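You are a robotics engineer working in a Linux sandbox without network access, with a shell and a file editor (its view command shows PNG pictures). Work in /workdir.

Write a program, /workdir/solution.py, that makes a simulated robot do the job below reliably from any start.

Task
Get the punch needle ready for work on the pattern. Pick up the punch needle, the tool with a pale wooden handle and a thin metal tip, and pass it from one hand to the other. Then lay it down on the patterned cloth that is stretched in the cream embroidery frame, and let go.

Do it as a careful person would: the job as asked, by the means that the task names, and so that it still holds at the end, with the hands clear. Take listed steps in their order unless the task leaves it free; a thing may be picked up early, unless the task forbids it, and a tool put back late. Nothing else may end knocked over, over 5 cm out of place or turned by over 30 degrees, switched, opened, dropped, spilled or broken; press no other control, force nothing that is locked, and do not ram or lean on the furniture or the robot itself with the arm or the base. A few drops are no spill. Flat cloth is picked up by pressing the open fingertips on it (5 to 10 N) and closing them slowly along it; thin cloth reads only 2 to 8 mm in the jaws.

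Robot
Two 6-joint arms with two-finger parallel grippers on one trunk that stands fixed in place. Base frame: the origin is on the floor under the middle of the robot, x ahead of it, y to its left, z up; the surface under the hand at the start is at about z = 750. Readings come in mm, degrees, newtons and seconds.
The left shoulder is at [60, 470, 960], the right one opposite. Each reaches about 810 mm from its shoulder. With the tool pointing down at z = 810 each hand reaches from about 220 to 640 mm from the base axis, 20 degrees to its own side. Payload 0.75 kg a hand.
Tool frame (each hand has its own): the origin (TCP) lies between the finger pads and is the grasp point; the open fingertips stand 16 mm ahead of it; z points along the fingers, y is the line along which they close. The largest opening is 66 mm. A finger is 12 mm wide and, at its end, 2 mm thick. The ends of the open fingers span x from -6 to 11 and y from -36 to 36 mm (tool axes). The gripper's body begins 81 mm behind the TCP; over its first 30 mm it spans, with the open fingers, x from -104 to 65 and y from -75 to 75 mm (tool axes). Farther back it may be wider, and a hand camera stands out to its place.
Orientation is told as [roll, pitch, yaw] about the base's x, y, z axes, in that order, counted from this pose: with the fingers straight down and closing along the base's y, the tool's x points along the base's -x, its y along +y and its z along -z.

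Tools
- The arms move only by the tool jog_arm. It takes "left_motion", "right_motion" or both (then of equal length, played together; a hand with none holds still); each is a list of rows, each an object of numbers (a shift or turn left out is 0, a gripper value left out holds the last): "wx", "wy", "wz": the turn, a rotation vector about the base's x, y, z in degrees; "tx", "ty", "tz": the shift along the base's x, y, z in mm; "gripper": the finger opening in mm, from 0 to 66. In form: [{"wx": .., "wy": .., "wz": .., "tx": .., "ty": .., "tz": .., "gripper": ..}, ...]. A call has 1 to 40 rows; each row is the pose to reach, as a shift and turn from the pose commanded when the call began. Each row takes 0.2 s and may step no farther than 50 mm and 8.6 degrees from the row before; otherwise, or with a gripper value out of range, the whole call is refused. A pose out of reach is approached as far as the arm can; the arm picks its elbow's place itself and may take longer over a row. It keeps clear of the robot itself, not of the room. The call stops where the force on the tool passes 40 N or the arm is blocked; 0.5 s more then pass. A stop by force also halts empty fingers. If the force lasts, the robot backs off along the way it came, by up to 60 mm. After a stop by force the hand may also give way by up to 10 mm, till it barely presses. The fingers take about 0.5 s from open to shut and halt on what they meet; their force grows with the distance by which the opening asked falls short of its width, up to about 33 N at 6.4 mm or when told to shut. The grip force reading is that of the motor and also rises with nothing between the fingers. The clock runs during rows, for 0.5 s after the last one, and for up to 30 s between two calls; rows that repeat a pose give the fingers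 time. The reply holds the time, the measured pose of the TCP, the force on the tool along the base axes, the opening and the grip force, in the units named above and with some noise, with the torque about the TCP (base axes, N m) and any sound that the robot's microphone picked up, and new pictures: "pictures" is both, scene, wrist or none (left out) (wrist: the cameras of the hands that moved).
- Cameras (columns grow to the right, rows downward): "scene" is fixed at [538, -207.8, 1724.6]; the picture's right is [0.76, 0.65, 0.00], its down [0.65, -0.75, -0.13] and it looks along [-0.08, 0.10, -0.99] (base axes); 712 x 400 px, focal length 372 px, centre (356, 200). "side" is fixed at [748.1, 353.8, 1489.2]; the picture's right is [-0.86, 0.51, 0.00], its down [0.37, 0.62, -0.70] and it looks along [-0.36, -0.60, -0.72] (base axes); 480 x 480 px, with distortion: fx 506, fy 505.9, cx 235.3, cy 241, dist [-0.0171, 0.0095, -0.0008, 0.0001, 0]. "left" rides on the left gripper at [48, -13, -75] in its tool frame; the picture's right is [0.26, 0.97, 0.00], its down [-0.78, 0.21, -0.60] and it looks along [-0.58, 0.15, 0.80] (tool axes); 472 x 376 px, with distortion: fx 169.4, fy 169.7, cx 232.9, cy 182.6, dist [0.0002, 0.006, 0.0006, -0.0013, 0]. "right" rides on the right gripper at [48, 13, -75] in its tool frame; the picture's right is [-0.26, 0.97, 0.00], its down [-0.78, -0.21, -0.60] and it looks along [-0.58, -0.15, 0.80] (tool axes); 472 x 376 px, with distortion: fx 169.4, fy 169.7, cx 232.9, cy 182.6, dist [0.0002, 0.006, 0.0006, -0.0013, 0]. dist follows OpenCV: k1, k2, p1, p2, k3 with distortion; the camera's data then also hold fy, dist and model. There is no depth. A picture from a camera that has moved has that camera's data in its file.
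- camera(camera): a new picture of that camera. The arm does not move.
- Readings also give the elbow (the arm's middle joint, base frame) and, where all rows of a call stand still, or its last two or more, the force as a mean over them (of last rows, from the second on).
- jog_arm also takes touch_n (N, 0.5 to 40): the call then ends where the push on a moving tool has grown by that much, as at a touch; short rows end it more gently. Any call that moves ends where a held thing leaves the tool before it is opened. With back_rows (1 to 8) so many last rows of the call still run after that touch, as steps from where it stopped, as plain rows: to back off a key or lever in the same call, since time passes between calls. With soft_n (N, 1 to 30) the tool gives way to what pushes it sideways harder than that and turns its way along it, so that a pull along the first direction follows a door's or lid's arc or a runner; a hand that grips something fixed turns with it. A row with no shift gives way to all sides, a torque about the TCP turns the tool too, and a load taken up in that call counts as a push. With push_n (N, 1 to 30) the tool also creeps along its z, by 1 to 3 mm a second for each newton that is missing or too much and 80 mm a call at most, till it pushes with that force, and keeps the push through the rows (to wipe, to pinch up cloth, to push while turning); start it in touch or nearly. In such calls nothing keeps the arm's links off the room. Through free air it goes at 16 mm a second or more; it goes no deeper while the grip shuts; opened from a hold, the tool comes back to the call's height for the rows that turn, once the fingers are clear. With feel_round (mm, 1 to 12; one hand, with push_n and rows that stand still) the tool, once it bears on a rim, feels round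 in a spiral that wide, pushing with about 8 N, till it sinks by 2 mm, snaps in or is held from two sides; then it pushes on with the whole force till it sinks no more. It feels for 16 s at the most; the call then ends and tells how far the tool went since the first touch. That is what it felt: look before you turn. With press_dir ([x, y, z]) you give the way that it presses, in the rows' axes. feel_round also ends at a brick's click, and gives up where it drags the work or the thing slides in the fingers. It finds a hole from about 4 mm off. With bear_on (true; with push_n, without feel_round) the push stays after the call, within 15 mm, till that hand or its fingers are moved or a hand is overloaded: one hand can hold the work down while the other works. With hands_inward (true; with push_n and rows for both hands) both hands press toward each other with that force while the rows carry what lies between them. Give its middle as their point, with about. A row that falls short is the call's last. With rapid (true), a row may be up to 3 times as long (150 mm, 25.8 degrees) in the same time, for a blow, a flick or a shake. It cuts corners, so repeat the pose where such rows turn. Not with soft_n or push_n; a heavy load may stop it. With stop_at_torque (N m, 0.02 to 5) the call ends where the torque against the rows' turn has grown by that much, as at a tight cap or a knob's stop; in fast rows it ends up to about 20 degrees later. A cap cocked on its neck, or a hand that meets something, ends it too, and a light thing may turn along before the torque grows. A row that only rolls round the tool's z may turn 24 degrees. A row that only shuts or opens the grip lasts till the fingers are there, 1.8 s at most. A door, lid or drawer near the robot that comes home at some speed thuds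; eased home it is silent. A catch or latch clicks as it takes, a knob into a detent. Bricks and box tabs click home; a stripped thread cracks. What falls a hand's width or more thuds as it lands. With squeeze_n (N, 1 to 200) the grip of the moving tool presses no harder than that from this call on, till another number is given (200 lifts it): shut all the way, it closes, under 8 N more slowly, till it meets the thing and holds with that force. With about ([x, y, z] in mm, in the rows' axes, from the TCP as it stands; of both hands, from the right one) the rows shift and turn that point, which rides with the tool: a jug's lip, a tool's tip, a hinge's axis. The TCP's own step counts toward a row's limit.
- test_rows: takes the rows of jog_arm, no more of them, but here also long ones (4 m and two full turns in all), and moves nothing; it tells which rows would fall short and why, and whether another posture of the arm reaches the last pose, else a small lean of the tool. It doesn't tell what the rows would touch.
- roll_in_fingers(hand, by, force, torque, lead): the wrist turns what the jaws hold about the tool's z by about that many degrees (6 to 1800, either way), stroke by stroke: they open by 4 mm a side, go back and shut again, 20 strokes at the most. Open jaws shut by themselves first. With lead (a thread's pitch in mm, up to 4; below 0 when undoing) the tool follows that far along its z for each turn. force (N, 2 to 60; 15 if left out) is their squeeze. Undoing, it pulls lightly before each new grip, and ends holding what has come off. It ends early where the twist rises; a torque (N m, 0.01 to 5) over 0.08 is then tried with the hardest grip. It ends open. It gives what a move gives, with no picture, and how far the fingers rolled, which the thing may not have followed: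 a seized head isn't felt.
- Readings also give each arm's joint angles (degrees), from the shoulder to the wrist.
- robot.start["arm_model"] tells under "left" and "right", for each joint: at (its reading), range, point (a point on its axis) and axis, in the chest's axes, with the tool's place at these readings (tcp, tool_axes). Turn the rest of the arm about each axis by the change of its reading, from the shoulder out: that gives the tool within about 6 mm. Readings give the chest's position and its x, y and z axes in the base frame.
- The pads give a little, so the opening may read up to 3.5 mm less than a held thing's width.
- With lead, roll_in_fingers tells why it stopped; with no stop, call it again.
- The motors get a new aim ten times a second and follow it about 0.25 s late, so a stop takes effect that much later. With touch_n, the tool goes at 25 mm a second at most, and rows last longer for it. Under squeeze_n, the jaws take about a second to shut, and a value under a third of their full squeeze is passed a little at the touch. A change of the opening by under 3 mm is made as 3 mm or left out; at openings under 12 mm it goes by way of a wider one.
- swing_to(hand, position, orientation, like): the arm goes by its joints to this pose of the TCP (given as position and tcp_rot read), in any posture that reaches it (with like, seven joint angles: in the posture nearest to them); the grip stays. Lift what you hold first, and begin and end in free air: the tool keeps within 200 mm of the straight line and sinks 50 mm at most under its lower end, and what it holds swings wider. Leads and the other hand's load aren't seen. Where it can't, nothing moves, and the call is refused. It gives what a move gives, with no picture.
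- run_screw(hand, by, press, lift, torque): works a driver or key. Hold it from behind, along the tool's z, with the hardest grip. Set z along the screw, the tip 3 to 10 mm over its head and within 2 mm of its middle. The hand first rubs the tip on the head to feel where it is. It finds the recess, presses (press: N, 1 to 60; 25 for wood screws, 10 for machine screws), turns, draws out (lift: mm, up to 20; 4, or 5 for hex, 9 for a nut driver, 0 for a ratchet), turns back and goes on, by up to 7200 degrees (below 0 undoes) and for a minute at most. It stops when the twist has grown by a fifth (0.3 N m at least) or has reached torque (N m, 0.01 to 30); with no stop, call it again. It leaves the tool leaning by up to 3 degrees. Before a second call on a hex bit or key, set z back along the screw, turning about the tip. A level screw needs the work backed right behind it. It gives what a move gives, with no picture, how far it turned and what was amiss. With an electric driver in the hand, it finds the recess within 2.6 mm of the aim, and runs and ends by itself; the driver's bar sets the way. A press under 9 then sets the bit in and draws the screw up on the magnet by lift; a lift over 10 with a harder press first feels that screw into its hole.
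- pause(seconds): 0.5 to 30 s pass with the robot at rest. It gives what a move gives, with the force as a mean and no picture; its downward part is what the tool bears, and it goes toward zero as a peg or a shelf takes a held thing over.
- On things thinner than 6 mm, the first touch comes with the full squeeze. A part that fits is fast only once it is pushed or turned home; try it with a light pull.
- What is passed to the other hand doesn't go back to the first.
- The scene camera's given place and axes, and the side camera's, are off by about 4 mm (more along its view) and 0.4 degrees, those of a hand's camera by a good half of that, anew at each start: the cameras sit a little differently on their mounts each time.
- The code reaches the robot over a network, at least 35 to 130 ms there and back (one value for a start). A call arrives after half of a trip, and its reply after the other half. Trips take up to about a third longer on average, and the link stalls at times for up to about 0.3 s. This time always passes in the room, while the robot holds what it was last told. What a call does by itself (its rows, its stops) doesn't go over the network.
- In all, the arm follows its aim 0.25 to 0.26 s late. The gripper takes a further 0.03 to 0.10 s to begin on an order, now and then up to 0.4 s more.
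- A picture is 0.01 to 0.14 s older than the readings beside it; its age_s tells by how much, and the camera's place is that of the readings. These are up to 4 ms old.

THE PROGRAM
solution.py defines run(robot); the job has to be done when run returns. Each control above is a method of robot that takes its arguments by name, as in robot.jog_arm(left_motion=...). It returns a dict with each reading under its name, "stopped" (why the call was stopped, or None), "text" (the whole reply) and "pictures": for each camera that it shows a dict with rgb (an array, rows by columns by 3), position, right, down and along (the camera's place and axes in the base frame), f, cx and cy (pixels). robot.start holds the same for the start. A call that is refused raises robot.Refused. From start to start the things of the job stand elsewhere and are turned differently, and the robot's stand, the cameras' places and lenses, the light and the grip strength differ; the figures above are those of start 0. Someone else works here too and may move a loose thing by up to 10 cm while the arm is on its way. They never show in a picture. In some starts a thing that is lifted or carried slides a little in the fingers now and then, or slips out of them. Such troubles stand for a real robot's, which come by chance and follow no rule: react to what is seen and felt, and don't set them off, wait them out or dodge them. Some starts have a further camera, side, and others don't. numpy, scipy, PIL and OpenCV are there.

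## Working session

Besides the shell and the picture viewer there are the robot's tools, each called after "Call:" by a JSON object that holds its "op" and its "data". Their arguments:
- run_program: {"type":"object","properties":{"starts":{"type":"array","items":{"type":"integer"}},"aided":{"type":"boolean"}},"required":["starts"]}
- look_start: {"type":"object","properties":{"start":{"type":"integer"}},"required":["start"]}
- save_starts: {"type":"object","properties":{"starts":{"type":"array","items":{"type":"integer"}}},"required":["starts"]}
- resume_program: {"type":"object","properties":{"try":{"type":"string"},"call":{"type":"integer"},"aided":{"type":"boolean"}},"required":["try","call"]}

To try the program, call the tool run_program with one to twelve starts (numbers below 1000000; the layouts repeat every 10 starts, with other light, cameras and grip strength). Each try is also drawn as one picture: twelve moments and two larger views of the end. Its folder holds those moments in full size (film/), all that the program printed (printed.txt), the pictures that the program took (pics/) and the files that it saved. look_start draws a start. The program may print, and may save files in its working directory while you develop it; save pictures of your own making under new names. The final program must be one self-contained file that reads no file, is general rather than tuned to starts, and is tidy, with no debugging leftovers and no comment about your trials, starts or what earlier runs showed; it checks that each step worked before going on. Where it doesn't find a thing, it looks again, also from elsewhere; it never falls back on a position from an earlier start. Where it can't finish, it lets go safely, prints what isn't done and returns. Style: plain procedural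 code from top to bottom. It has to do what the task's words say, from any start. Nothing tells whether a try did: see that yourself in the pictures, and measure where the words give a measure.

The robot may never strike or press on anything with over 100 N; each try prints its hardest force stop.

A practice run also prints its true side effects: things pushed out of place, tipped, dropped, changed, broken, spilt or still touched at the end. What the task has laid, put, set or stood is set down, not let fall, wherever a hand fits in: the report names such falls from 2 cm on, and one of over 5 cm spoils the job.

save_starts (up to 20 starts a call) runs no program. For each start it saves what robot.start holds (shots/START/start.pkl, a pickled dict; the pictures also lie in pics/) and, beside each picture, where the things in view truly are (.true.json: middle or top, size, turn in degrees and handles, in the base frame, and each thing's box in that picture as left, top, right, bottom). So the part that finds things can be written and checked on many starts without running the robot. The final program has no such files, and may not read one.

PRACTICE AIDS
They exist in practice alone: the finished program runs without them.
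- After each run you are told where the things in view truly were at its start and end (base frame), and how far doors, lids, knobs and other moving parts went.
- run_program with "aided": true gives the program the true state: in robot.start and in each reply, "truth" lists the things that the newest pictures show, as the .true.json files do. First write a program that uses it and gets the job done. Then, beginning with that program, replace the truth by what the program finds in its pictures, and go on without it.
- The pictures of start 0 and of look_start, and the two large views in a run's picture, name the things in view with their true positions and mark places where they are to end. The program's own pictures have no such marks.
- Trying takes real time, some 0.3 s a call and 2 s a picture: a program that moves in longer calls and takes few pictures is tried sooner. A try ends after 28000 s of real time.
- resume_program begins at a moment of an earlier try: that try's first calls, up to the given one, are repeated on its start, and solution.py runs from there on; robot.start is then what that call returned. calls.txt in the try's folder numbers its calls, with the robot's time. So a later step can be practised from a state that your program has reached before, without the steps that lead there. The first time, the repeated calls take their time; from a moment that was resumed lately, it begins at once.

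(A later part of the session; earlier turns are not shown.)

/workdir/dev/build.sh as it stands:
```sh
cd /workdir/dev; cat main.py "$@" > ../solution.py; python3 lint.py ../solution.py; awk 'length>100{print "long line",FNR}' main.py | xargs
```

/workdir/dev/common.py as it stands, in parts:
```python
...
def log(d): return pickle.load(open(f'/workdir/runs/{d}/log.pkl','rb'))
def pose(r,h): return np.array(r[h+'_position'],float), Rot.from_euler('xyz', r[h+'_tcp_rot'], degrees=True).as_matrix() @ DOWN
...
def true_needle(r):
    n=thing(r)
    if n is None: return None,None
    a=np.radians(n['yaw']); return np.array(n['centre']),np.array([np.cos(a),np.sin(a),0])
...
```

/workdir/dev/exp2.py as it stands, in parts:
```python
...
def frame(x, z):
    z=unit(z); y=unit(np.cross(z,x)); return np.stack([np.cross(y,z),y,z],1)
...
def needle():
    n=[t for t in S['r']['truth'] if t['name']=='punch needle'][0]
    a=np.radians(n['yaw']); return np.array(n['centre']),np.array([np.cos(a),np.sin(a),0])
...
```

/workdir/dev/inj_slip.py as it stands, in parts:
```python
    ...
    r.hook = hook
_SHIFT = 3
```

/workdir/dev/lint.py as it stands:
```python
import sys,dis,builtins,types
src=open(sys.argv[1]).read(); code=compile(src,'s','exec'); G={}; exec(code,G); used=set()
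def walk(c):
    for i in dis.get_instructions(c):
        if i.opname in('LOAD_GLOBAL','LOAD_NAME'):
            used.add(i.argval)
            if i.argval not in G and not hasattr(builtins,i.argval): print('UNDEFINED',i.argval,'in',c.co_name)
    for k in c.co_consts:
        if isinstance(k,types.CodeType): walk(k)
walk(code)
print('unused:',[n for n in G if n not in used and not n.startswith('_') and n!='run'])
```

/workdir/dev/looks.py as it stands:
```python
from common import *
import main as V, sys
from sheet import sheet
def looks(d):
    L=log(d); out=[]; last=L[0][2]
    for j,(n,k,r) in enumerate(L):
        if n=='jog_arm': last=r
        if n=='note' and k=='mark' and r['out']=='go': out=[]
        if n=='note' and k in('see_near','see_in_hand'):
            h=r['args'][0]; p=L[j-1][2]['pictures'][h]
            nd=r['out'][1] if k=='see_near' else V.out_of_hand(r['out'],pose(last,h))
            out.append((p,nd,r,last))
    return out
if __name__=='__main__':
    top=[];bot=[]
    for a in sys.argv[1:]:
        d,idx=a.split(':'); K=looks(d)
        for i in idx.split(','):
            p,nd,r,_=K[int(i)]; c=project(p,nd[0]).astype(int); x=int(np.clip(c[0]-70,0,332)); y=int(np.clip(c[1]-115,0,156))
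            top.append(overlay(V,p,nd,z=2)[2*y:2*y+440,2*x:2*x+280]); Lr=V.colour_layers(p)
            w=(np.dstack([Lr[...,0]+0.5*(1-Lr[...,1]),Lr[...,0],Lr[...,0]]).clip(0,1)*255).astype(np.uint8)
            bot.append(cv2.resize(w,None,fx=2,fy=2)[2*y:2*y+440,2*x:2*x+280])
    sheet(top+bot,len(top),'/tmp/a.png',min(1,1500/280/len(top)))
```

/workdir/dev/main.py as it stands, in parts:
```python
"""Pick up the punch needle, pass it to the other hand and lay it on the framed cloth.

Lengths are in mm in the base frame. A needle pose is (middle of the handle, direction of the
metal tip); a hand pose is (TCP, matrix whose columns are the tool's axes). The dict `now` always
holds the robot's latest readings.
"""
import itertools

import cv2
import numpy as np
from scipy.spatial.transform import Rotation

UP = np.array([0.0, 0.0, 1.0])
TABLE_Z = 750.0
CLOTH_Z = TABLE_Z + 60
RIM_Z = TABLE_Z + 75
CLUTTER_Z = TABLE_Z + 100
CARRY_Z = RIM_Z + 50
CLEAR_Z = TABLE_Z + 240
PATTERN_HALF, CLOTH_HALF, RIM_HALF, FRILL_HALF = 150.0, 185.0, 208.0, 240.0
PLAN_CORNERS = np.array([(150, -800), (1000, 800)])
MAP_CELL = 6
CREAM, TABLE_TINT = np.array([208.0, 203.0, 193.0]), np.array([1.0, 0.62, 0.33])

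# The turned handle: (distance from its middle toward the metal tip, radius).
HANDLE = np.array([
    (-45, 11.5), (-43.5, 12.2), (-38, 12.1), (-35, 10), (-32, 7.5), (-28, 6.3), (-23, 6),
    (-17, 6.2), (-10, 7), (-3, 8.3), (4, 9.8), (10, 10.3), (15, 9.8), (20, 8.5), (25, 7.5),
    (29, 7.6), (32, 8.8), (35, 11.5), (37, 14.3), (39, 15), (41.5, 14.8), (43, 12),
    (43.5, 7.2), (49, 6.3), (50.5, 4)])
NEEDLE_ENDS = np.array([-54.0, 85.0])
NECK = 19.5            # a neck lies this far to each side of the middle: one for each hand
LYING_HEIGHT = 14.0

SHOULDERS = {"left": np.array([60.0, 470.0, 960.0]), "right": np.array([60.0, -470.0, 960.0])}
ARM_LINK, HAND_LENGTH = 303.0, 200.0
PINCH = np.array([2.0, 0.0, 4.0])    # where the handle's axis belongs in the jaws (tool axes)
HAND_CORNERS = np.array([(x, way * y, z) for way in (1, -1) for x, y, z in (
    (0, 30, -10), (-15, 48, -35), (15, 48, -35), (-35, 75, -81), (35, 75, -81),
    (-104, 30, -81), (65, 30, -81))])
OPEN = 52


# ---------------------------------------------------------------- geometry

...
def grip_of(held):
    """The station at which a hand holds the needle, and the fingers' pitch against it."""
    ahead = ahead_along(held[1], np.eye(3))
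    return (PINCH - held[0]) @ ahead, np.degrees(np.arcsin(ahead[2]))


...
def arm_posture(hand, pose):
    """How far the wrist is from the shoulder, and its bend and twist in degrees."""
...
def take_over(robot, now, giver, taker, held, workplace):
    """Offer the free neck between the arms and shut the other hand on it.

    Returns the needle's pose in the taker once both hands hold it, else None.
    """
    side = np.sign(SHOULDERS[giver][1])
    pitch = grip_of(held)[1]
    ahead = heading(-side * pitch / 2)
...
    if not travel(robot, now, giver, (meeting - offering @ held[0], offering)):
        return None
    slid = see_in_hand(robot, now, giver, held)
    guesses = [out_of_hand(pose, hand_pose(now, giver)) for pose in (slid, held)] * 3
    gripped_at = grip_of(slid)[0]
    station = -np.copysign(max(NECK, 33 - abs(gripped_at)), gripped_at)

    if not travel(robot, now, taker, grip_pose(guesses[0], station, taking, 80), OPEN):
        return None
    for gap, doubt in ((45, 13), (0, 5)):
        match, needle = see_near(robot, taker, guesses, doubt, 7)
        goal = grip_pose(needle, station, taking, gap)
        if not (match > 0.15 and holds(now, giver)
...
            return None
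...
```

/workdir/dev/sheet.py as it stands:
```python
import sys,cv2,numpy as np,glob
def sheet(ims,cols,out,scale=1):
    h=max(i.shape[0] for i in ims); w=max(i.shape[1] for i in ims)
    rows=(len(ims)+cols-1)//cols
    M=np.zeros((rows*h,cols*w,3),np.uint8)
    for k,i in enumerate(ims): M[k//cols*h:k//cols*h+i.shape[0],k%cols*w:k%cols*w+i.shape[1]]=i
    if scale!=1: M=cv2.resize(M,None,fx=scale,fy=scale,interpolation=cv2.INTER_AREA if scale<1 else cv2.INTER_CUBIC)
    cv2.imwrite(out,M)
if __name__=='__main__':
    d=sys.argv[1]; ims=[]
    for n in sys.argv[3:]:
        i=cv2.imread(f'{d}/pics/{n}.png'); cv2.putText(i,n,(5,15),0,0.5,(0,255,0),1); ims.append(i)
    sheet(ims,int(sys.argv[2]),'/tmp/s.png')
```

```bash
cd /workdir/dev; python3 summ.py 020 | cut -c1-230; python3 looks.py 020_start340:6 020_start342:6 020_start345:6 020_start348:6 020_start349:6; python3 - <<'E'
from common import *
import main as V
for d in sorted(glob.glob('/workdir/runs/020*')):
    L=[x for x in log(os.path.basename(d)) if x[0]=='jog_arm']
    i=[j for j,x in enumerate(L) if x[2]['tag']=='pass_over/take_over/set_jaws'][0]
    j=[j for j,x in enumerate(L) if x[2]['tag']=='lay_on_pattern/set_down/release/set_jaws'][0]
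    c=lambda q:true_needle(L[q][2])[0]
    print(d[-3:],'at',c(i-1),'moved by approach',c(i-1)-c(i-3),'close',c(i)-c(i-1),'open',c(i+1)-c(i),'withdraw',c(i+2)-c(i+1),'| lay',np.round(V.arm_posture('right',pose(L[j][2],'right'))),c(j)-c(j-1),c(j+1)-c(j))
E
```

```text
start340 t98 F23  M(554,-263) S0.89 l0.72 l0.64 l0.54 low(-5,F6,764) H(-18,z-1,p25,w17) H(-21,z3,p21,w17) r0.38 r0.43 M(555,-266) H(24,z6,p8,w11) low(-4,F8,818) M(554,-263) S0.71 | Done: the needle was p
start341 t97 F23  M(552,-314) S0.89 l0.72 l0.70 l0.67 low(-3,F6,764) H(-18,z5,p9,w11) H(-20,z13,p13,w10) r0.41 r0.41 M(553,-314) H(21,z3,p11,w18) low(-1,F7,821) M(553,-316) S0.63 | Done: the needle was p
start342 t98 F24  M(561,-312) S0.91 l0.84 l0.76 l0.63 low(-1,F11,764) H(-17,z4,p1,w11) H(-19,z12,p7,w11) r0.42 r0.32 M(561,-312) H(16,z3,p19,w17) low(-8,F2,822) M(561,-312) S0.73 | Done: the needle was p
start343 t89 F19  M(507,-272) S0.86 l0.85 l0.78 l0.67 low(-3,F8,764) H(-18,z4,p-3,w10) H(-19,z8,p8,w10) r0.53 r0.52 M(508,-272) H(23,z4,p3,w16) low(-2,F7,822) M(509,-272) S0.17 S0.73 | Done: the needle was p
start344 t100 F24  M(546,-272) S0.91 l0.80 l0.79 l0.79 low(-8,F7,764) H(-19,z0,p-0,w16) H(-22,z10,p-8,w16) r0.38 r0.40 M(548,-271) H(18,z5,p12,w12) low(-5,F6,820) M(546,-271) S0.70 | Done: the needle was p
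start345 t101 F26  M(555,-320) S0.88 l0.83 l0.80 l0.75 low(-6,F7,764) H(-19,z3,p6,w16) H(-20,z7,p6,w16) r0.46 r0.44 M(555,-320) H(19,z5,p9,w11) low(-6,F8,819) M(553,-320) S0.73 | Done: the needle was p
start346 t91 F20  M(501,-320) S0.89 l0.87 l0.86 l0.84 low(-8,F5,764) H(-22,z2,p-1,w17) H(-21,z-1,p2,w17) r0.42 r0.39 M(501,-320) H(18,z6,p9,w11) low(-3,F6,823) M(499,-321) S0.73 | Done: the needle was p
start347 t93 F23  M(507,-275) S0.96 l0.87 l0.83 l0.78 low(-8,F4,764) H(-19,z0,p4,w15) H(-21,z7,p-3,w15) r0.39 r0.40 M(509,-276) H(15,z6,p10,w9) low(-4,F8,825) M(507,-275) S0.23 S0.66 | Done: the needle was p
start348 t95 F28  M(609,-266) S0.92 l0.72 l0.56 l0.51 low(2,F10,764) H(-18,z3,p20,w16) H(-11,z-2,p37,w16) r0.52 r0.42 M(609,-267) H(18,z1,p14,w9) low(0,F8,829) M(606,-269) S0.75 | Done: the needle was p
start349 t97 F22  M(549,-269) S0.89 l0.64 l0.62 l0.53 low(-6,F6,764) H(-24,z2,p22,w16) H(-22,z5,p18,w16) r0.35 r0.46 M(549,-266) H(22,z4,p2,w10) low(-5,F6,824) M(549,-270) S0.65 | Done: the needle was p
340 at [479.  19. 871.] moved by approach [ 0.  0. -1.] close [1. 0. 0.] open [0. 2. 1.] withdraw [-1.  0. -1.] | lay [531.  59. -50.] [0. 1. 1.] [0. 0. 5.]
341 at [495.  11. 869.] moved by approach [1. 0. 0.] close [0. 1. 0.] open [-1.  1.  0.] withdraw [0. 0. 0.] | lay [492.  51.  -2.] [0. 0. 1.] [0. 0. 2.]
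342 at [528.  25. 880.] moved by approach [1. 0. 0.] close [0. 2. 1.] open [ 4. -3.  0.] withdraw [-4.  3.  0.] | lay [465.  37.  -2.] [ 0.  0. -2.] [0. 0. 4.]
343 at [457.   9. 861.] moved by approach [ 0.  0. -2.] close [0. 0. 0.] open [1. 0. 0.] withdraw [-1.  0.  0.] | lay [495.  60.   6.] [-2. -1.  0.] [0. 0. 2.]
344 at [473.  17. 877.] moved by approach [ 0.  0. -1.] close [1. 1. 0.] open [0. 1. 1.] withdraw [ 0.  0. -1.] | lay [523.  54.  -7.] [ 0. -2.  1.] [0. 0. 3.]
345 at [480.  19. 877.] moved by approach [ 0.  0. -1.] close [1. 0. 0.] open [0. 1. 1.] withdraw [0. 1. 0.] | lay [527.  58.  -1.] [0. 0. 0.] [ 0. -1.  5.]
346 at [446.  18. 877.] moved by approach [0. 0. 0.] close [1. 0. 0.] open [0. 0. 0.] withdraw [0. 1. 0.] | lay [474.  50.  -4.] [-1.  2.  1.] [0. 0. 0.]
347 at [450.  16. 879.] moved by approach [1. 0. 0.] close [1. 1. 0.] open [0. 0. 0.] withdraw [1. 0. 0.] | lay [490.  51.   7.] [ 1.  0. -2.] [0. 0. 1.]
348 at [502.  26. 863.] moved by approach [-1.  1. -2.] close [1. 1. 0.] open [ 1. -2. -1.] withdraw [ 0.  0. -1.] | lay [538.  48.  54.] [  2.  -1. -11.] [0. 0. 6.]
349 at [438.   2. 861.] moved by approach [0. 0. 0.] close [ 0.  0. -1.] open [0. 1. 0.] withdraw [0. 0. 0.] | lay [530.  62. -64.] [ 0.  1. -4.] [0. 0. 4.]
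```

View /tmp/a.png

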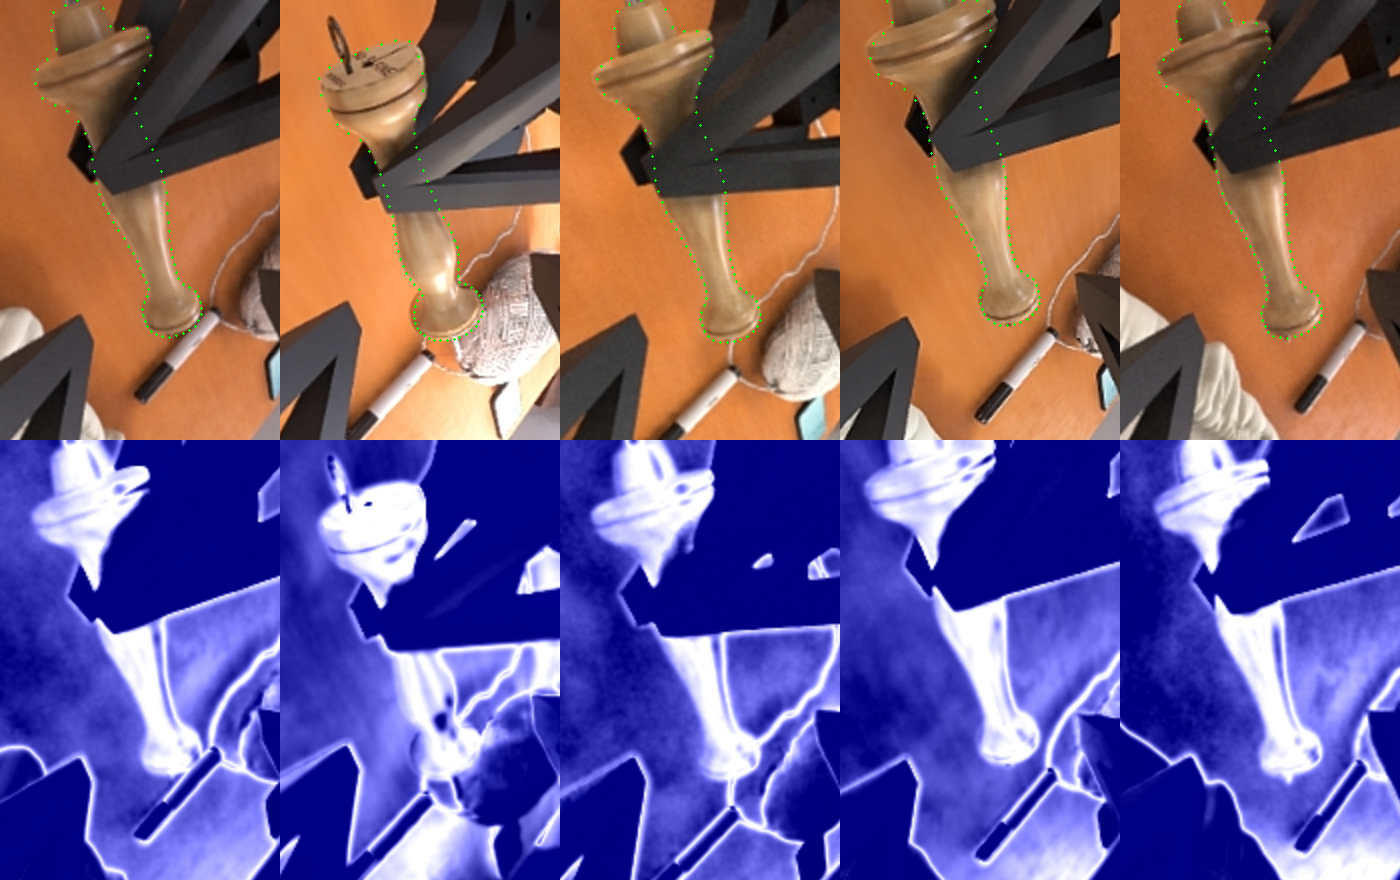

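```bash
cd /workdir/dev; python3 - <<'E'
s=open('main.py').read()
def rep(a,b):
    global s
    assert s.count(a)==1,(s.count(a),a)
    s=s.replace(a,b)
rep('''    gripped_at = grip_of(slid)[0]
    station = -np.copysign(max(NECK, 33 - abs(gripped_at)), gripped_at)
''','''    station = -np.copysign(max(NECK, GRIPS_APART - abs(grip_of(slid)[0])), gripped_at)
''')
rep('''    pitch = grip_of(held)[1]
    ahead = heading''','''    gripped_at, pitch = grip_of(held)
    ahead = heading''')
rep('''OPEN = 52
''','''OPEN = 52
GRIPS_APART = 33       # the least distance between the two hands' grips on the handle
''')
open('main.py','w').write(s)
E
cp main.py main_v6.py; sed -i 's/^_SHIFT = 3/_SHIFT = 8/' inj_slip.py; sh build.sh recorder.py inj_slip.py
```

```text
unused: []
```

Call:
{"op": "run_program", "data": {"starts": [350,351,353,354,355,356,357,359], "aided": true}}

```text
start 350: the program ran to its end; ended at 172 s after 94 calls; force stops 0; side effects: none; picture: runs/021_start350/film.png
truly, at the start (base frame, mm): punch needle middle [496.0, 45.0, 764.0], turned 151.0 degrees; stretched cloth top [553.0, -264.0, 810.0], turned -90.0 degrees; embroidery frame middle [555.0, -271.0, 787.0], turned -90.0 degrees; white yarn middle [556.0, 263.0, 753.0]; marker pen middle [720.0, 69.0, 759.0], turned -90.0 degrees
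truly, at the end (base frame, mm): punch needle middle [557.0, -268.0, 824.0], turned -137.0 degrees; stretched cloth top [553.0, -264.0, 810.0], turned -90.0 degrees; embroidery frame middle [555.0, -270.0, 787.0], turned -90.0 degrees; pen pot middle [440.0, 475.0, 799.0], turned -90.0 degrees; white yarn middle [556.0, 263.0, 753.0]; dial middle [580.0, 475.0, 798.0], turned to 0.0 degrees (shut 0.0, open 355.0); kitchen timer middle [580.0, 475.0, 767.0], turned -70.0 degrees; yarn skein middle [755.0, 255.0, 798.0], turned -90.0 degrees
truly, parts that move: dial turns from 0 (shut) to 355 (open) degrees: 0 at the start, 0 to 0 on the way, 0 at the end
l take_ove e/move 0
The needle did not get to the other hand; starting over.
Done: the needle was passed from hand to hand and lies on the pattern.

start 351: the program ran to its end; ended at 141 s after 86 calls; force stops 0; side effects: none; picture: runs/021_start351/film.png
truly, at the start (base frame, mm): punch needle middle [530.0, 60.0, 764.0], turned -46.0 degrees; stretched cloth top [553.0, -314.0, 810.0], turned -90.0 degrees; white yarn middle [556.0, 213.0, 753.0]; embroidery frame middle [555.0, -321.0, 787.0], turned -90.0 degrees; pen pot middle [440.0, 425.0, 799.0], turned -90.0 degrees; marker pen middle [720.0, 19.0, 759.0], turned -90.0 degrees; yarn skein middle [755.0, 205.0, 798.0], turned -90.0 degrees; dial middle [580.0, 425.0, 798.0], turned to 0.0 degrees (shut 0.0, open 355.0); kitchen timer middle [580.0, 425.0, 767.0], turned -70.0 degrees
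truly, at the end (base frame, mm): punch needle middle [542.0, -314.0, 824.0], turned 12.0 degrees; stretched cloth top [553.0, -315.0, 810.0], turned -90.0 degrees; pen pot middle [440.0, 425.0, 799.0], turned -90.0 degrees; embroidery frame middle [555.0, -321.0, 787.0], turned -90.0 degrees; dial middle [580.0, 425.0, 798.0], turned to 0.0 degrees (shut 0.0, open 355.0); white yarn middle [556.0, 213.0, 753.0]; kitchen timer middle [580.0, 425.0, 767.0], turned -70.0 degrees; yarn skein middle [755.0, 205.0, 798.0], turned -90.0 degrees
truly, parts that move: dial turns from 0 (shut) to 355 (open) degrees: 0 at the start, 0 to 0 on the way, 0 at the end
r set_down /lower 0
Done: the needle was passed from hand to hand and lies on the pattern.

start 353: the program ran to its end; ended at 188 s after 92 calls; force stops 0; side effects: none; picture: runs/021_start353/film.png
truly, at the start (base frame, mm): punch needle middle [431.0, 109.0, 764.0], turned -82.0 degrees; stretched cloth top [503.0, -264.0, 810.0], turned -90.0 degrees; embroidery frame middle [505.0, -271.0, 787.0], turned -90.0 degrees; white yarn middle [506.0, 263.0, 753.0]; marker pen middle [670.0, 69.0, 759.0], turned -90.0 degrees; pen pot middle [390.0, 475.0, 799.0], turned -90.0 degrees
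truly, at the end (base frame, mm): punch needle middle [514.0, -285.0, 824.0], turned 33.0 degrees; stretched cloth top [504.0, -272.0, 810.0], turned -89.0 degrees; embroidery frame middle [506.0, -278.0, 787.0], turned -89.0 degrees; pen pot middle [390.0, 475.0, 799.0], turned -90.0 degrees; white yarn middle [506.0, 263.0, 753.0]; dial middle [530.0, 475.0, 798.0], turned to 0.0 degrees (shut 0.0, open 355.0); kitchen timer middle [530.0, 475.0, 767.0], turned -70.0 degrees; yarn skein middle [705.0, 255.0, 798.0], turned -90.0 degrees
truly, parts that move: dial turns from 0 (shut) to 355 (open) degrees: 0 at the start, 0 to 0 on the way, 0 at the end
l take_ove e/move 0.6
The needle did not get to the other hand; starting over.
Done: the needle was passed from hand to hand and lies on the pattern.

start 354: the program ran to its end; ended at 168 s after 95 calls; force stops 0; side effects: none; picture: runs/021_start354/film.png
truly, at the start (base frame, mm): punch needle middle [395.0, 64.0, 764.0], turned 114.0 degrees; stretched cloth top [553.0, -264.0, 810.0], turned -90.0 degrees; embroidery frame middle [555.0, -270.0, 787.0], turned -90.0 degrees; white yarn middle [556.0, 263.0, 753.0]; pen pot middle [440.0, 475.0, 799.0], turned -90.0 degrees
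truly, at the end (base frame, mm): punch needle middle [558.0, -269.0, 824.0], turned -162.0 degrees; stretched cloth top [553.0, -264.0, 810.0], turned -90.0 degrees; embroidery frame middle [555.0, -270.0, 787.0], turned -90.0 degrees; pen pot middle [440.0, 475.0, 799.0], turned -90.0 degrees; white yarn middle [556.0, 263.0, 753.0]; dial middle [580.0, 475.0, 798.0], turned to 0.0 degrees (shut 0.0, open 355.0); kitchen timer middle [580.0, 475.0, 767.0], turned -70.0 degrees; yarn skein middle [755.0, 255.0, 798.0], turned -90.0 degrees
truly, parts that move: dial turns from 0 (shut) to 355 (open) degrees: 0 at the start, 0 to 0 on the way, 0 at the end
l take_ove e/move 0
The needle did not get to the other hand; starting over.
Done: the needle was passed from hand to hand and lies on the pattern.

start 355: the program ran to its end; ended at 135 s after 81 calls; force stops 0; side effects: none; picture: runs/021_start355/film.png
truly, at the start (base frame, mm): punch needle middle [475.0, 116.0, 764.0], turned -165.0 degrees; stretched cloth top [553.0, -314.0, 810.0], turned -90.0 degrees; embroidery frame middle [555.0, -321.0, 787.0], turned -90.0 degrees; white yarn middle [556.0, 213.0, 753.0]; pen pot middle [440.0, 425.0, 799.0], turned -90.0 degrees
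truly, at the end (base frame, mm): punch needle middle [554.0, -318.0, 824.0], turned -165.0 degrees; stretched cloth top [553.0, -314.0, 810.0], turned -90.0 degrees; pen pot middle [440.0, 425.0, 799.0], turned -90.0 degrees; embroidery frame middle [555.0, -321.0, 787.0], turned -90.0 degrees; dial middle [580.0, 425.0, 798.0], turned to 0.0 degrees (shut 0.0, open 355.0); white yarn middle [556.0, 213.0, 753.0]; kitchen timer middle [580.0, 425.0, 767.0], turned -70.0 degrees; yarn skein middle [755.0, 205.0, 798.0], turned -90.0 degrees
truly, parts that move: dial turns from 0 (shut) to 355 (open) degrees: 0 at the start, 0 to 0 on the way, 0 at the end
r pass_ove thdraw 0
Done: the needle was passed from hand to hand and lies on the pattern.

start 356: the program ran to its end; ended at 160 s after 69 calls; force stops 0; side effects: none; picture: runs/021_start356/film.png
truly, at the start (base frame, mm): punch needle middle [431.0, 126.0, 764.0], turned 160.0 degrees; stretched cloth top [503.0, -314.0, 810.0], turned -90.0 degrees; embroidery frame middle [505.0, -320.0, 787.0], turned -90.0 degrees; white yarn middle [506.0, 213.0, 753.0]; marker pen middle [670.0, 19.0, 759.0], turned -90.0 degrees; pen pot middle [390.0, 425.0, 799.0], turned -90.0 degrees; yarn skein middle [705.0, 205.0, 798.0], turned -90.0 degrees
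truly, at the end (base frame, mm): punch needle middle [612.0, 307.0, 764.0], turned 139.0 degrees; stretched cloth top [503.0, -314.0, 810.0], turned -90.0 degrees; embroidery frame middle [505.0, -320.0, 787.0], turned -90.0 degrees; white yarn middle [506.0, 213.0, 753.0]; yarn skein middle [705.0, 205.0, 798.0], turned -90.0 degrees
truly, parts that move: dial turns from 0 (shut) to 355 (open) degrees: 0 at the start, 0 to 0 on the way, 0 at the end
r lay_on_p travel 0.35
The right hand did not get the needle; looking again.
Not done: the needle was passed over, but could not be laid on the pattern.

start 357: the program ran to its end; ended at 173 s after 85 calls; force stops 0; side effects: none; picture: runs/021_start357/film.png
truly, at the start (base frame, mm): punch needle middle [444.0, 141.0, 764.0], turned 165.0 degrees; stretched cloth top [503.0, -264.0, 810.0], turned -90.0 degrees; embroidery frame middle [505.0, -271.0, 787.0], turned -90.0 degrees; white yarn middle [506.0, 263.0, 753.0]; marker pen middle [670.0, 69.0, 759.0], turned -90.0 degrees; pen pot middle [390.0, 475.0, 799.0], turned -90.0 degrees; yarn skein middle [705.0, 255.0, 798.0], turned -90.0 degrees
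truly, at the end (base frame, mm): punch needle middle [595.0, 45.0, 764.0], turned 73.0 degrees; stretched cloth top [503.0, -264.0, 810.0], turned -90.0 degrees; embroidery frame middle [505.0, -271.0, 787.0], turned -90.0 degrees; pen pot middle [390.0, 475.0, 799.0], turned -90.0 degrees; white yarn middle [506.0, 263.0, 753.0]; dial middle [530.0, 475.0, 798.0], turned to 0.0 degrees (shut 0.0, open 355.0); kitchen timer middle [530.0, 475.0, 767.0], turned -70.0 degrees; yarn skein middle [705.0, 255.0, 798.0], turned -90.0 degrees
truly, parts that move: dial turns from 0 (shut) to 355 (open) degrees: 0 at the start, 0 to 0 on the way, 0 at the end
r pass_ove thdraw 0
The right hand did not get the needle; looking again.
The right hand did not get the needle; looking again.
The right hand did not get the needle; looking again.
Not done: the needle was passed over, but could not be laid on the pattern.

start 359: the program ran to its end; ended at 168 s after 92 calls; force stops 0; side effects: none; picture: runs/021_start359/film.png
truly, at the start (base frame, mm): punch needle middle [557.0, 114.0, 764.0], turned 118.0 degrees; stretched cloth top [553.0, -264.0, 810.0], turned -90.0 degrees; embroidery frame middle [555.0, -270.0, 787.0], turned -90.0 degrees; white yarn middle [556.0, 263.0, 753.0]; marker pen middle [720.0, 69.0, 759.0], turned -90.0 degrees
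truly, at the end (base frame, mm): punch needle middle [548.0, -265.0, 824.0], turned -92.0 degrees; stretched cloth top [553.0, -264.0, 810.0], turned -90.0 degrees; embroidery frame middle [555.0, -270.0, 787.0], turned -90.0 degrees; white yarn middle [556.0, 263.0, 753.0]; yarn skein middle [755.0, 255.0, 798.0], turned -90.0 degrees
truly, parts that move: dial turns from 0 (shut) to 355 (open) degrees: 0 at the start, 0 to 0 on the way, 0 at the end
l take_ove t_jaws 0
The needle did not get to the other hand; starting over.
Done: the needle was passed from hand to hand and lies on the pattern.
```

```bash
cd /workdir/dev; python3 summ.py 021 | sed 's/.*<<DROP>>//' | cut -c1-300; python3 show.py 021_start357 36 70 | cut -c1-170 | grep -v "find_needle" | head -50
```

```text
 r-0.12 S0.17 S0.09 S0.18 S0.78 l0.79 l0.78 l0.70 low(-7,F6,764) H(-22,z1,p0,w16) H(-22,z8,p-5,w16) r0.46 r0.47 M(555,-272) H(18,z6,p9,w11) low(-4,F8,822) M(552,-270) S0.66 | l take_ove e/move 0 The needle did not get Done: the needle was p
 low(FAIL 38,F5,824) M(550,-314) S0.71 r0.67 r0.67 r0.68 low(-5,F5,824) H(-21,z7,p-3,w10) M(550,-314) H(-22,z7,p-3,w10) low(-10,F4,821) M(550,-314) S0.72 | r set_down /lower 0 Done: the needle was p
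 S0.39 S0.23 S0.52 S0.28 S0.22 S0.21 S0.28 S0.23 S0.70 l0.34 l0.29 l0.21 low(5,F14,764) H(-21,z9,p-6,w11) H(-23,z17,p2,w11) r0.55 r0.48 M(509,-283) H(22,z4,p5,w17) low(-3,F6,821) M(505,-284) S0.56 | l take_ove e/move 0.6 The needle did not get Done: the needle was p
 r-0.12 S0.73 l0.76 l0.67 low(-2,F9,764) H(-17,z9,p1,w18) H(-17,z16,p-6,w18) r0.38 r0.41 M(555,-272) H(18,z4,p12,w10) low(-8,F12,819) M(555,-272) S0.76 | l take_ove e/move 0 The needle did not get Done: the needle was p
 M(552,-323) S0.88 r0.64 r0.61 r0.55 low(-5,F4,779) H(-17,z4,p21,w18) M(552,-323) H(-17,z4,p20,w18) low(-2,F9,820) M(552,-323) S0.67 | r pass_ove thdraw 0 Done: the needle was p
 M(504,-315) S0.02 S0.13 S0.20 S0.02 S0.11 S0.06 S0.03 S0.14 S0.15 r-0.11 S0.03 S0.15 S0.17 S0.02 S0.11 S0.13 S0.02 S0.13 S0.11 | r lay_on_p travel 0.35 The right hand did not Not done: the needle w
 M(503,-273) S0.91 NOPOSE S0.91 S0.90 S0.25 S0.91 S0.90 S0.11 S0.92 S0.89 S0.05 NOPOSE S0.92 S0.89 S0.06 S0.92 S0.90 S0.03 S0.91 S0.89 S0.08 NOPOSE S0.92 S0.89 S0.11 S0.91 S0.90 S0.08 S0.92 S0.89 S0.08 | r pass_ove thdraw 0 The right hand did not The right hand did not The right hand did not Not don
 S0.90 l0.85 l0.76 l0.66 low(-6,F9,764) H(-20,z1,p7,w15) H(-20,z3,p8,w15) r0.39 r0.50 M(550,-266) H(24,z7,p2,w11) low(-6,F4,820) M(552,-266) S0.76 | l take_ove t_jaws 0 The needle did not get Done: the needle was p
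36 lay_on_pattern/set_down/let_go_safely/release/withdraw/settle/move t61.5 R [473 -59 948] F[16.  12.5 -3.7] w42.1  true [591  31 764] 73
37 rest/travel/settle/move t65.4 L [ 398  313 1034] F[-0.7 -0.1 -8.3] w66.0  true [591  31 764] 73
38 rest/travel/settle/move t68.8 R [ 398 -313 1042] F[13.4  5.9  1.9] w42.1  true [591  31 764] 73
39 look_at_frame scene true [591  31 764] 73
40 look_at_frame side true [591  31 764] 73
       map_workplace (array([ 503., -273.,  810.]), array([1., 0., 0.]))
       search_needle 0.91 [596.8  21.9 765.4] yaw 73 pitch 0
       easiest None
42 fetch/let_go_safely/release/set_jaws t73.5 R [ 398 -313 1043] F[11.1  5.4 -0.5] w42.1  true [591  31 764] 73
       search_needle 0.91 [596.8  22.  765.5] yaw 73 pitch 0
       search_needle 0.90 [587.8  35.5 765.2] yaw 74 pitch 0
       search_needle 0.25 [605.4  52.9 768.1] yaw 77 pitch 0
       search_needle 0.91 [596.8  21.9 765.4] yaw 73 pitch 0
       search_needle 0.90 [587.9  35.5 765.3] yaw 74 pitch 0
       search_needle 0.11 [598.9  26.6 765.6] yaw 73 pitch 0
       search_needle 0.92 [596.8  21.9 765.6] yaw 73 pitch 0
       search_needle 0.89 [587.8  35.4 765.2] yaw 74 pitch 0
       search_needle 0.05 [ 672.  -551.2  762. ] yaw 124 pitch 0
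       easiest None
56 fetch/let_go_safely/release/set_jaws t104.0 R [ 322 -208 1035] F[-3.  -3.1 -2.7] w42.1  true [591  31 764] 73
       search_needle 0.92 [596.8  21.8 765.4] yaw 73 pitch 0
       search_needle 0.89 [587.7  35.5 765.1] yaw 74 pitch 0
       search_needle 0.06 [ 225.  -556.2  761.9] yaw -89 pitch 0
       search_needle 0.92 [596.8  21.8 765.6] yaw 73 pitch 0
       search_needle 0.90 [587.8  35.5 765.2] yaw 74 pitch 0
       search_needle 0.03 [ 687.5 -614.8  762.5] yaw -51 pitch 0
       search_needle 0.91 [596.7  21.7 765.6] yaw 73 pitch 0
       search_needle 0.89 [587.9  35.5 765.3] yaw 74 pitch 0
       search_needle 0.08 [ 226.7 -562.4  763.9] yaw -87 pitch 0
       easiest None
70 fetch/let_go_safely/release/set_jaws t138.3 R [ 323 -209 1032] F[-4.  -5.1 -1.1] w42.1  true [591  31 764] 73
```

```bash
cd /workdir/dev; python3 - <<'E'
s=open('main.py').read()
def rep(a,b):
    global s
    assert s.count(a)==1,(s.count(a),a)
    s=s.replace(a,b)
a=s.index('"""Pick up'); b=s.index('# ---------------------------------------------------------------- geometry')
s='''"""Pick up the punch needle, pass it to the other hand and lay it on the framed cloth.

Lengths are in mm in the base frame. A needle pose is (middle of the handle, direction of the
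metal tip), and `held` is such a pose in the tool's axes. A hand pose is (TCP, matrix whose
columns are the tool's axes). The dict `now` always holds the robot's latest readings.
"""
import itertools

import cv2
import numpy as np
from scipy.spatial.transform import Rotation

# The table and the square frame on it, from its pattern out to the frill around its rim.
UP = np.array([0.0, 0.0, 1.0])
TABLE_Z = 750.0
CLOTH_Z = TABLE_Z + 60
RIM_Z = TABLE_Z + 75
CLUTTER_Z = TABLE_Z + 100
CARRY_Z = RIM_Z + 50
CLEAR_Z = TABLE_Z + 240
PATTERN_HALF, CLOTH_HALF, RIM_HALF, FRILL_HALF = 150.0, 185.0, 208.0, 240.0
PLAN_CORNERS = np.array([(150, -800), (1000, 800)])
MAP_CELL = 6
CREAM, TABLE_TINT = np.array([208.0, 203.0, 193.0]), np.array([1.0, 0.62, 0.33])

# The needle. Its turned handle is given as (distance from the middle toward the tip, radius).
HANDLE = np.array([
    (-45, 11.5), (-43.5, 12.2), (-38, 12.1), (-35, 10), (-32, 7.5), (-28, 6.3), (-23, 6),
    (-17, 6.2), (-10, 7), (-3, 8.3), (4, 9.8), (10, 10.3), (15, 9.8), (20, 8.5), (25, 7.5),
    (29, 7.6), (32, 8.8), (35, 11.5), (37, 14.3), (39, 15), (41.5, 14.8), (43, 12),
    (43.5, 7.2), (49, 6.3), (50.5, 4)])
NEEDLE_ENDS = np.array([-54.0, 85.0])
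NECK = 19.5  # a neck lies this far to each side of the middle: one for each hand
LYING_HEIGHT = 14.0

# The robot.
SHOULDERS = {"left": np.array([60.0, 470.0, 960.0]), "right": np.array([60.0, -470.0, 960.0])}
ARM_LINK, HAND_LENGTH = 303.0, 200.0
HAND_CORNERS = np.array([(x, way * y, z) for way in (1, -1) for x, y, z in (
    (0, 30, -10), (-15, 48, -35), (15, 48, -35), (-35, 75, -81), (35, 75, -81),
    (-104, 30, -81), (65, 30, -81))])
PINCH = np.array([2.0, 0.0, 4.0])  # where the handle's axis belongs in the jaws (tool axes)
GRIPS_APART = 33  # the least distance between the two hands' grips on the handle
OPEN = 52


'''+s[b:]
rep('''    """Offer the free neck between the arms and shut the other hand on it.
''','''    """Offer the free neck between the arms, well over the table, and shut the taker on it.
''')
open('main.py','w').write(s)
E
cp main.py main_v7.py; sh build.sh; diff main.py ../solution.py && wc ../solution.py; grep -n "truth\|pickle\|open(\|_LOG\|start[0-9]" ../solution.py; sed -n '/^def take_over/,/^def pass_over/p' ../solution.py
```

```text
unused: []

  717  4187 32107 ../solution.py
def take_over(robot, now, giver, taker, held, workplace):
    """Offer the free neck between the arms, well over the table, and shut the taker on it.

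    Returns the needle's pose in the taker once both hands hold it, else None.
    """
    side = np.sign(SHOULDERS[giver][1])
    gripped_at, pitch = grip_of(held)
    ahead = heading(-side * pitch / 2)
    meeting = np.array([np.clip(workplace["cloth"][0] - 65, 460, 510), 15 * side, CARRY_Z])
    offering, taking = leaning_axes(ahead, pitch, -75 * side), leaning_axes(ahead, 10, 45 * side)
    if not travel(robot, now, giver, (meeting - offering @ held[0], offering)):
        return None
    slid = see_in_hand(robot, now, giver, held)
    guesses = [out_of_hand(pose, hand_pose(now, giver)) for pose in (slid, held)] * 3
    station = -np.copysign(max(NECK, GRIPS_APART - abs(grip_of(slid)[0])), gripped_at)

    if not travel(robot, now, taker, grip_pose(guesses[0], station, taking, 80), OPEN):
        return None
    for gap, doubt in ((45, 13), (0, 5)):
        match, needle = see_near(robot, taker, guesses, doubt, 7)
        goal = grip_pose(needle, station, taking, gap)
        if not (match > 0.15 and holds(now, giver)
                and settle(robot, now, taker, goal, 3 + gap / 10, pace=12)):
            return None
        guesses = [needle] * 4
    taken = into_hand(needle, hand_pose(now, taker))
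    set_jaws(robot, now, taker, 0)
    return taken if holds(now, taker) else None


def pass_over(robot, now, giver, taker, held, workplace):
```

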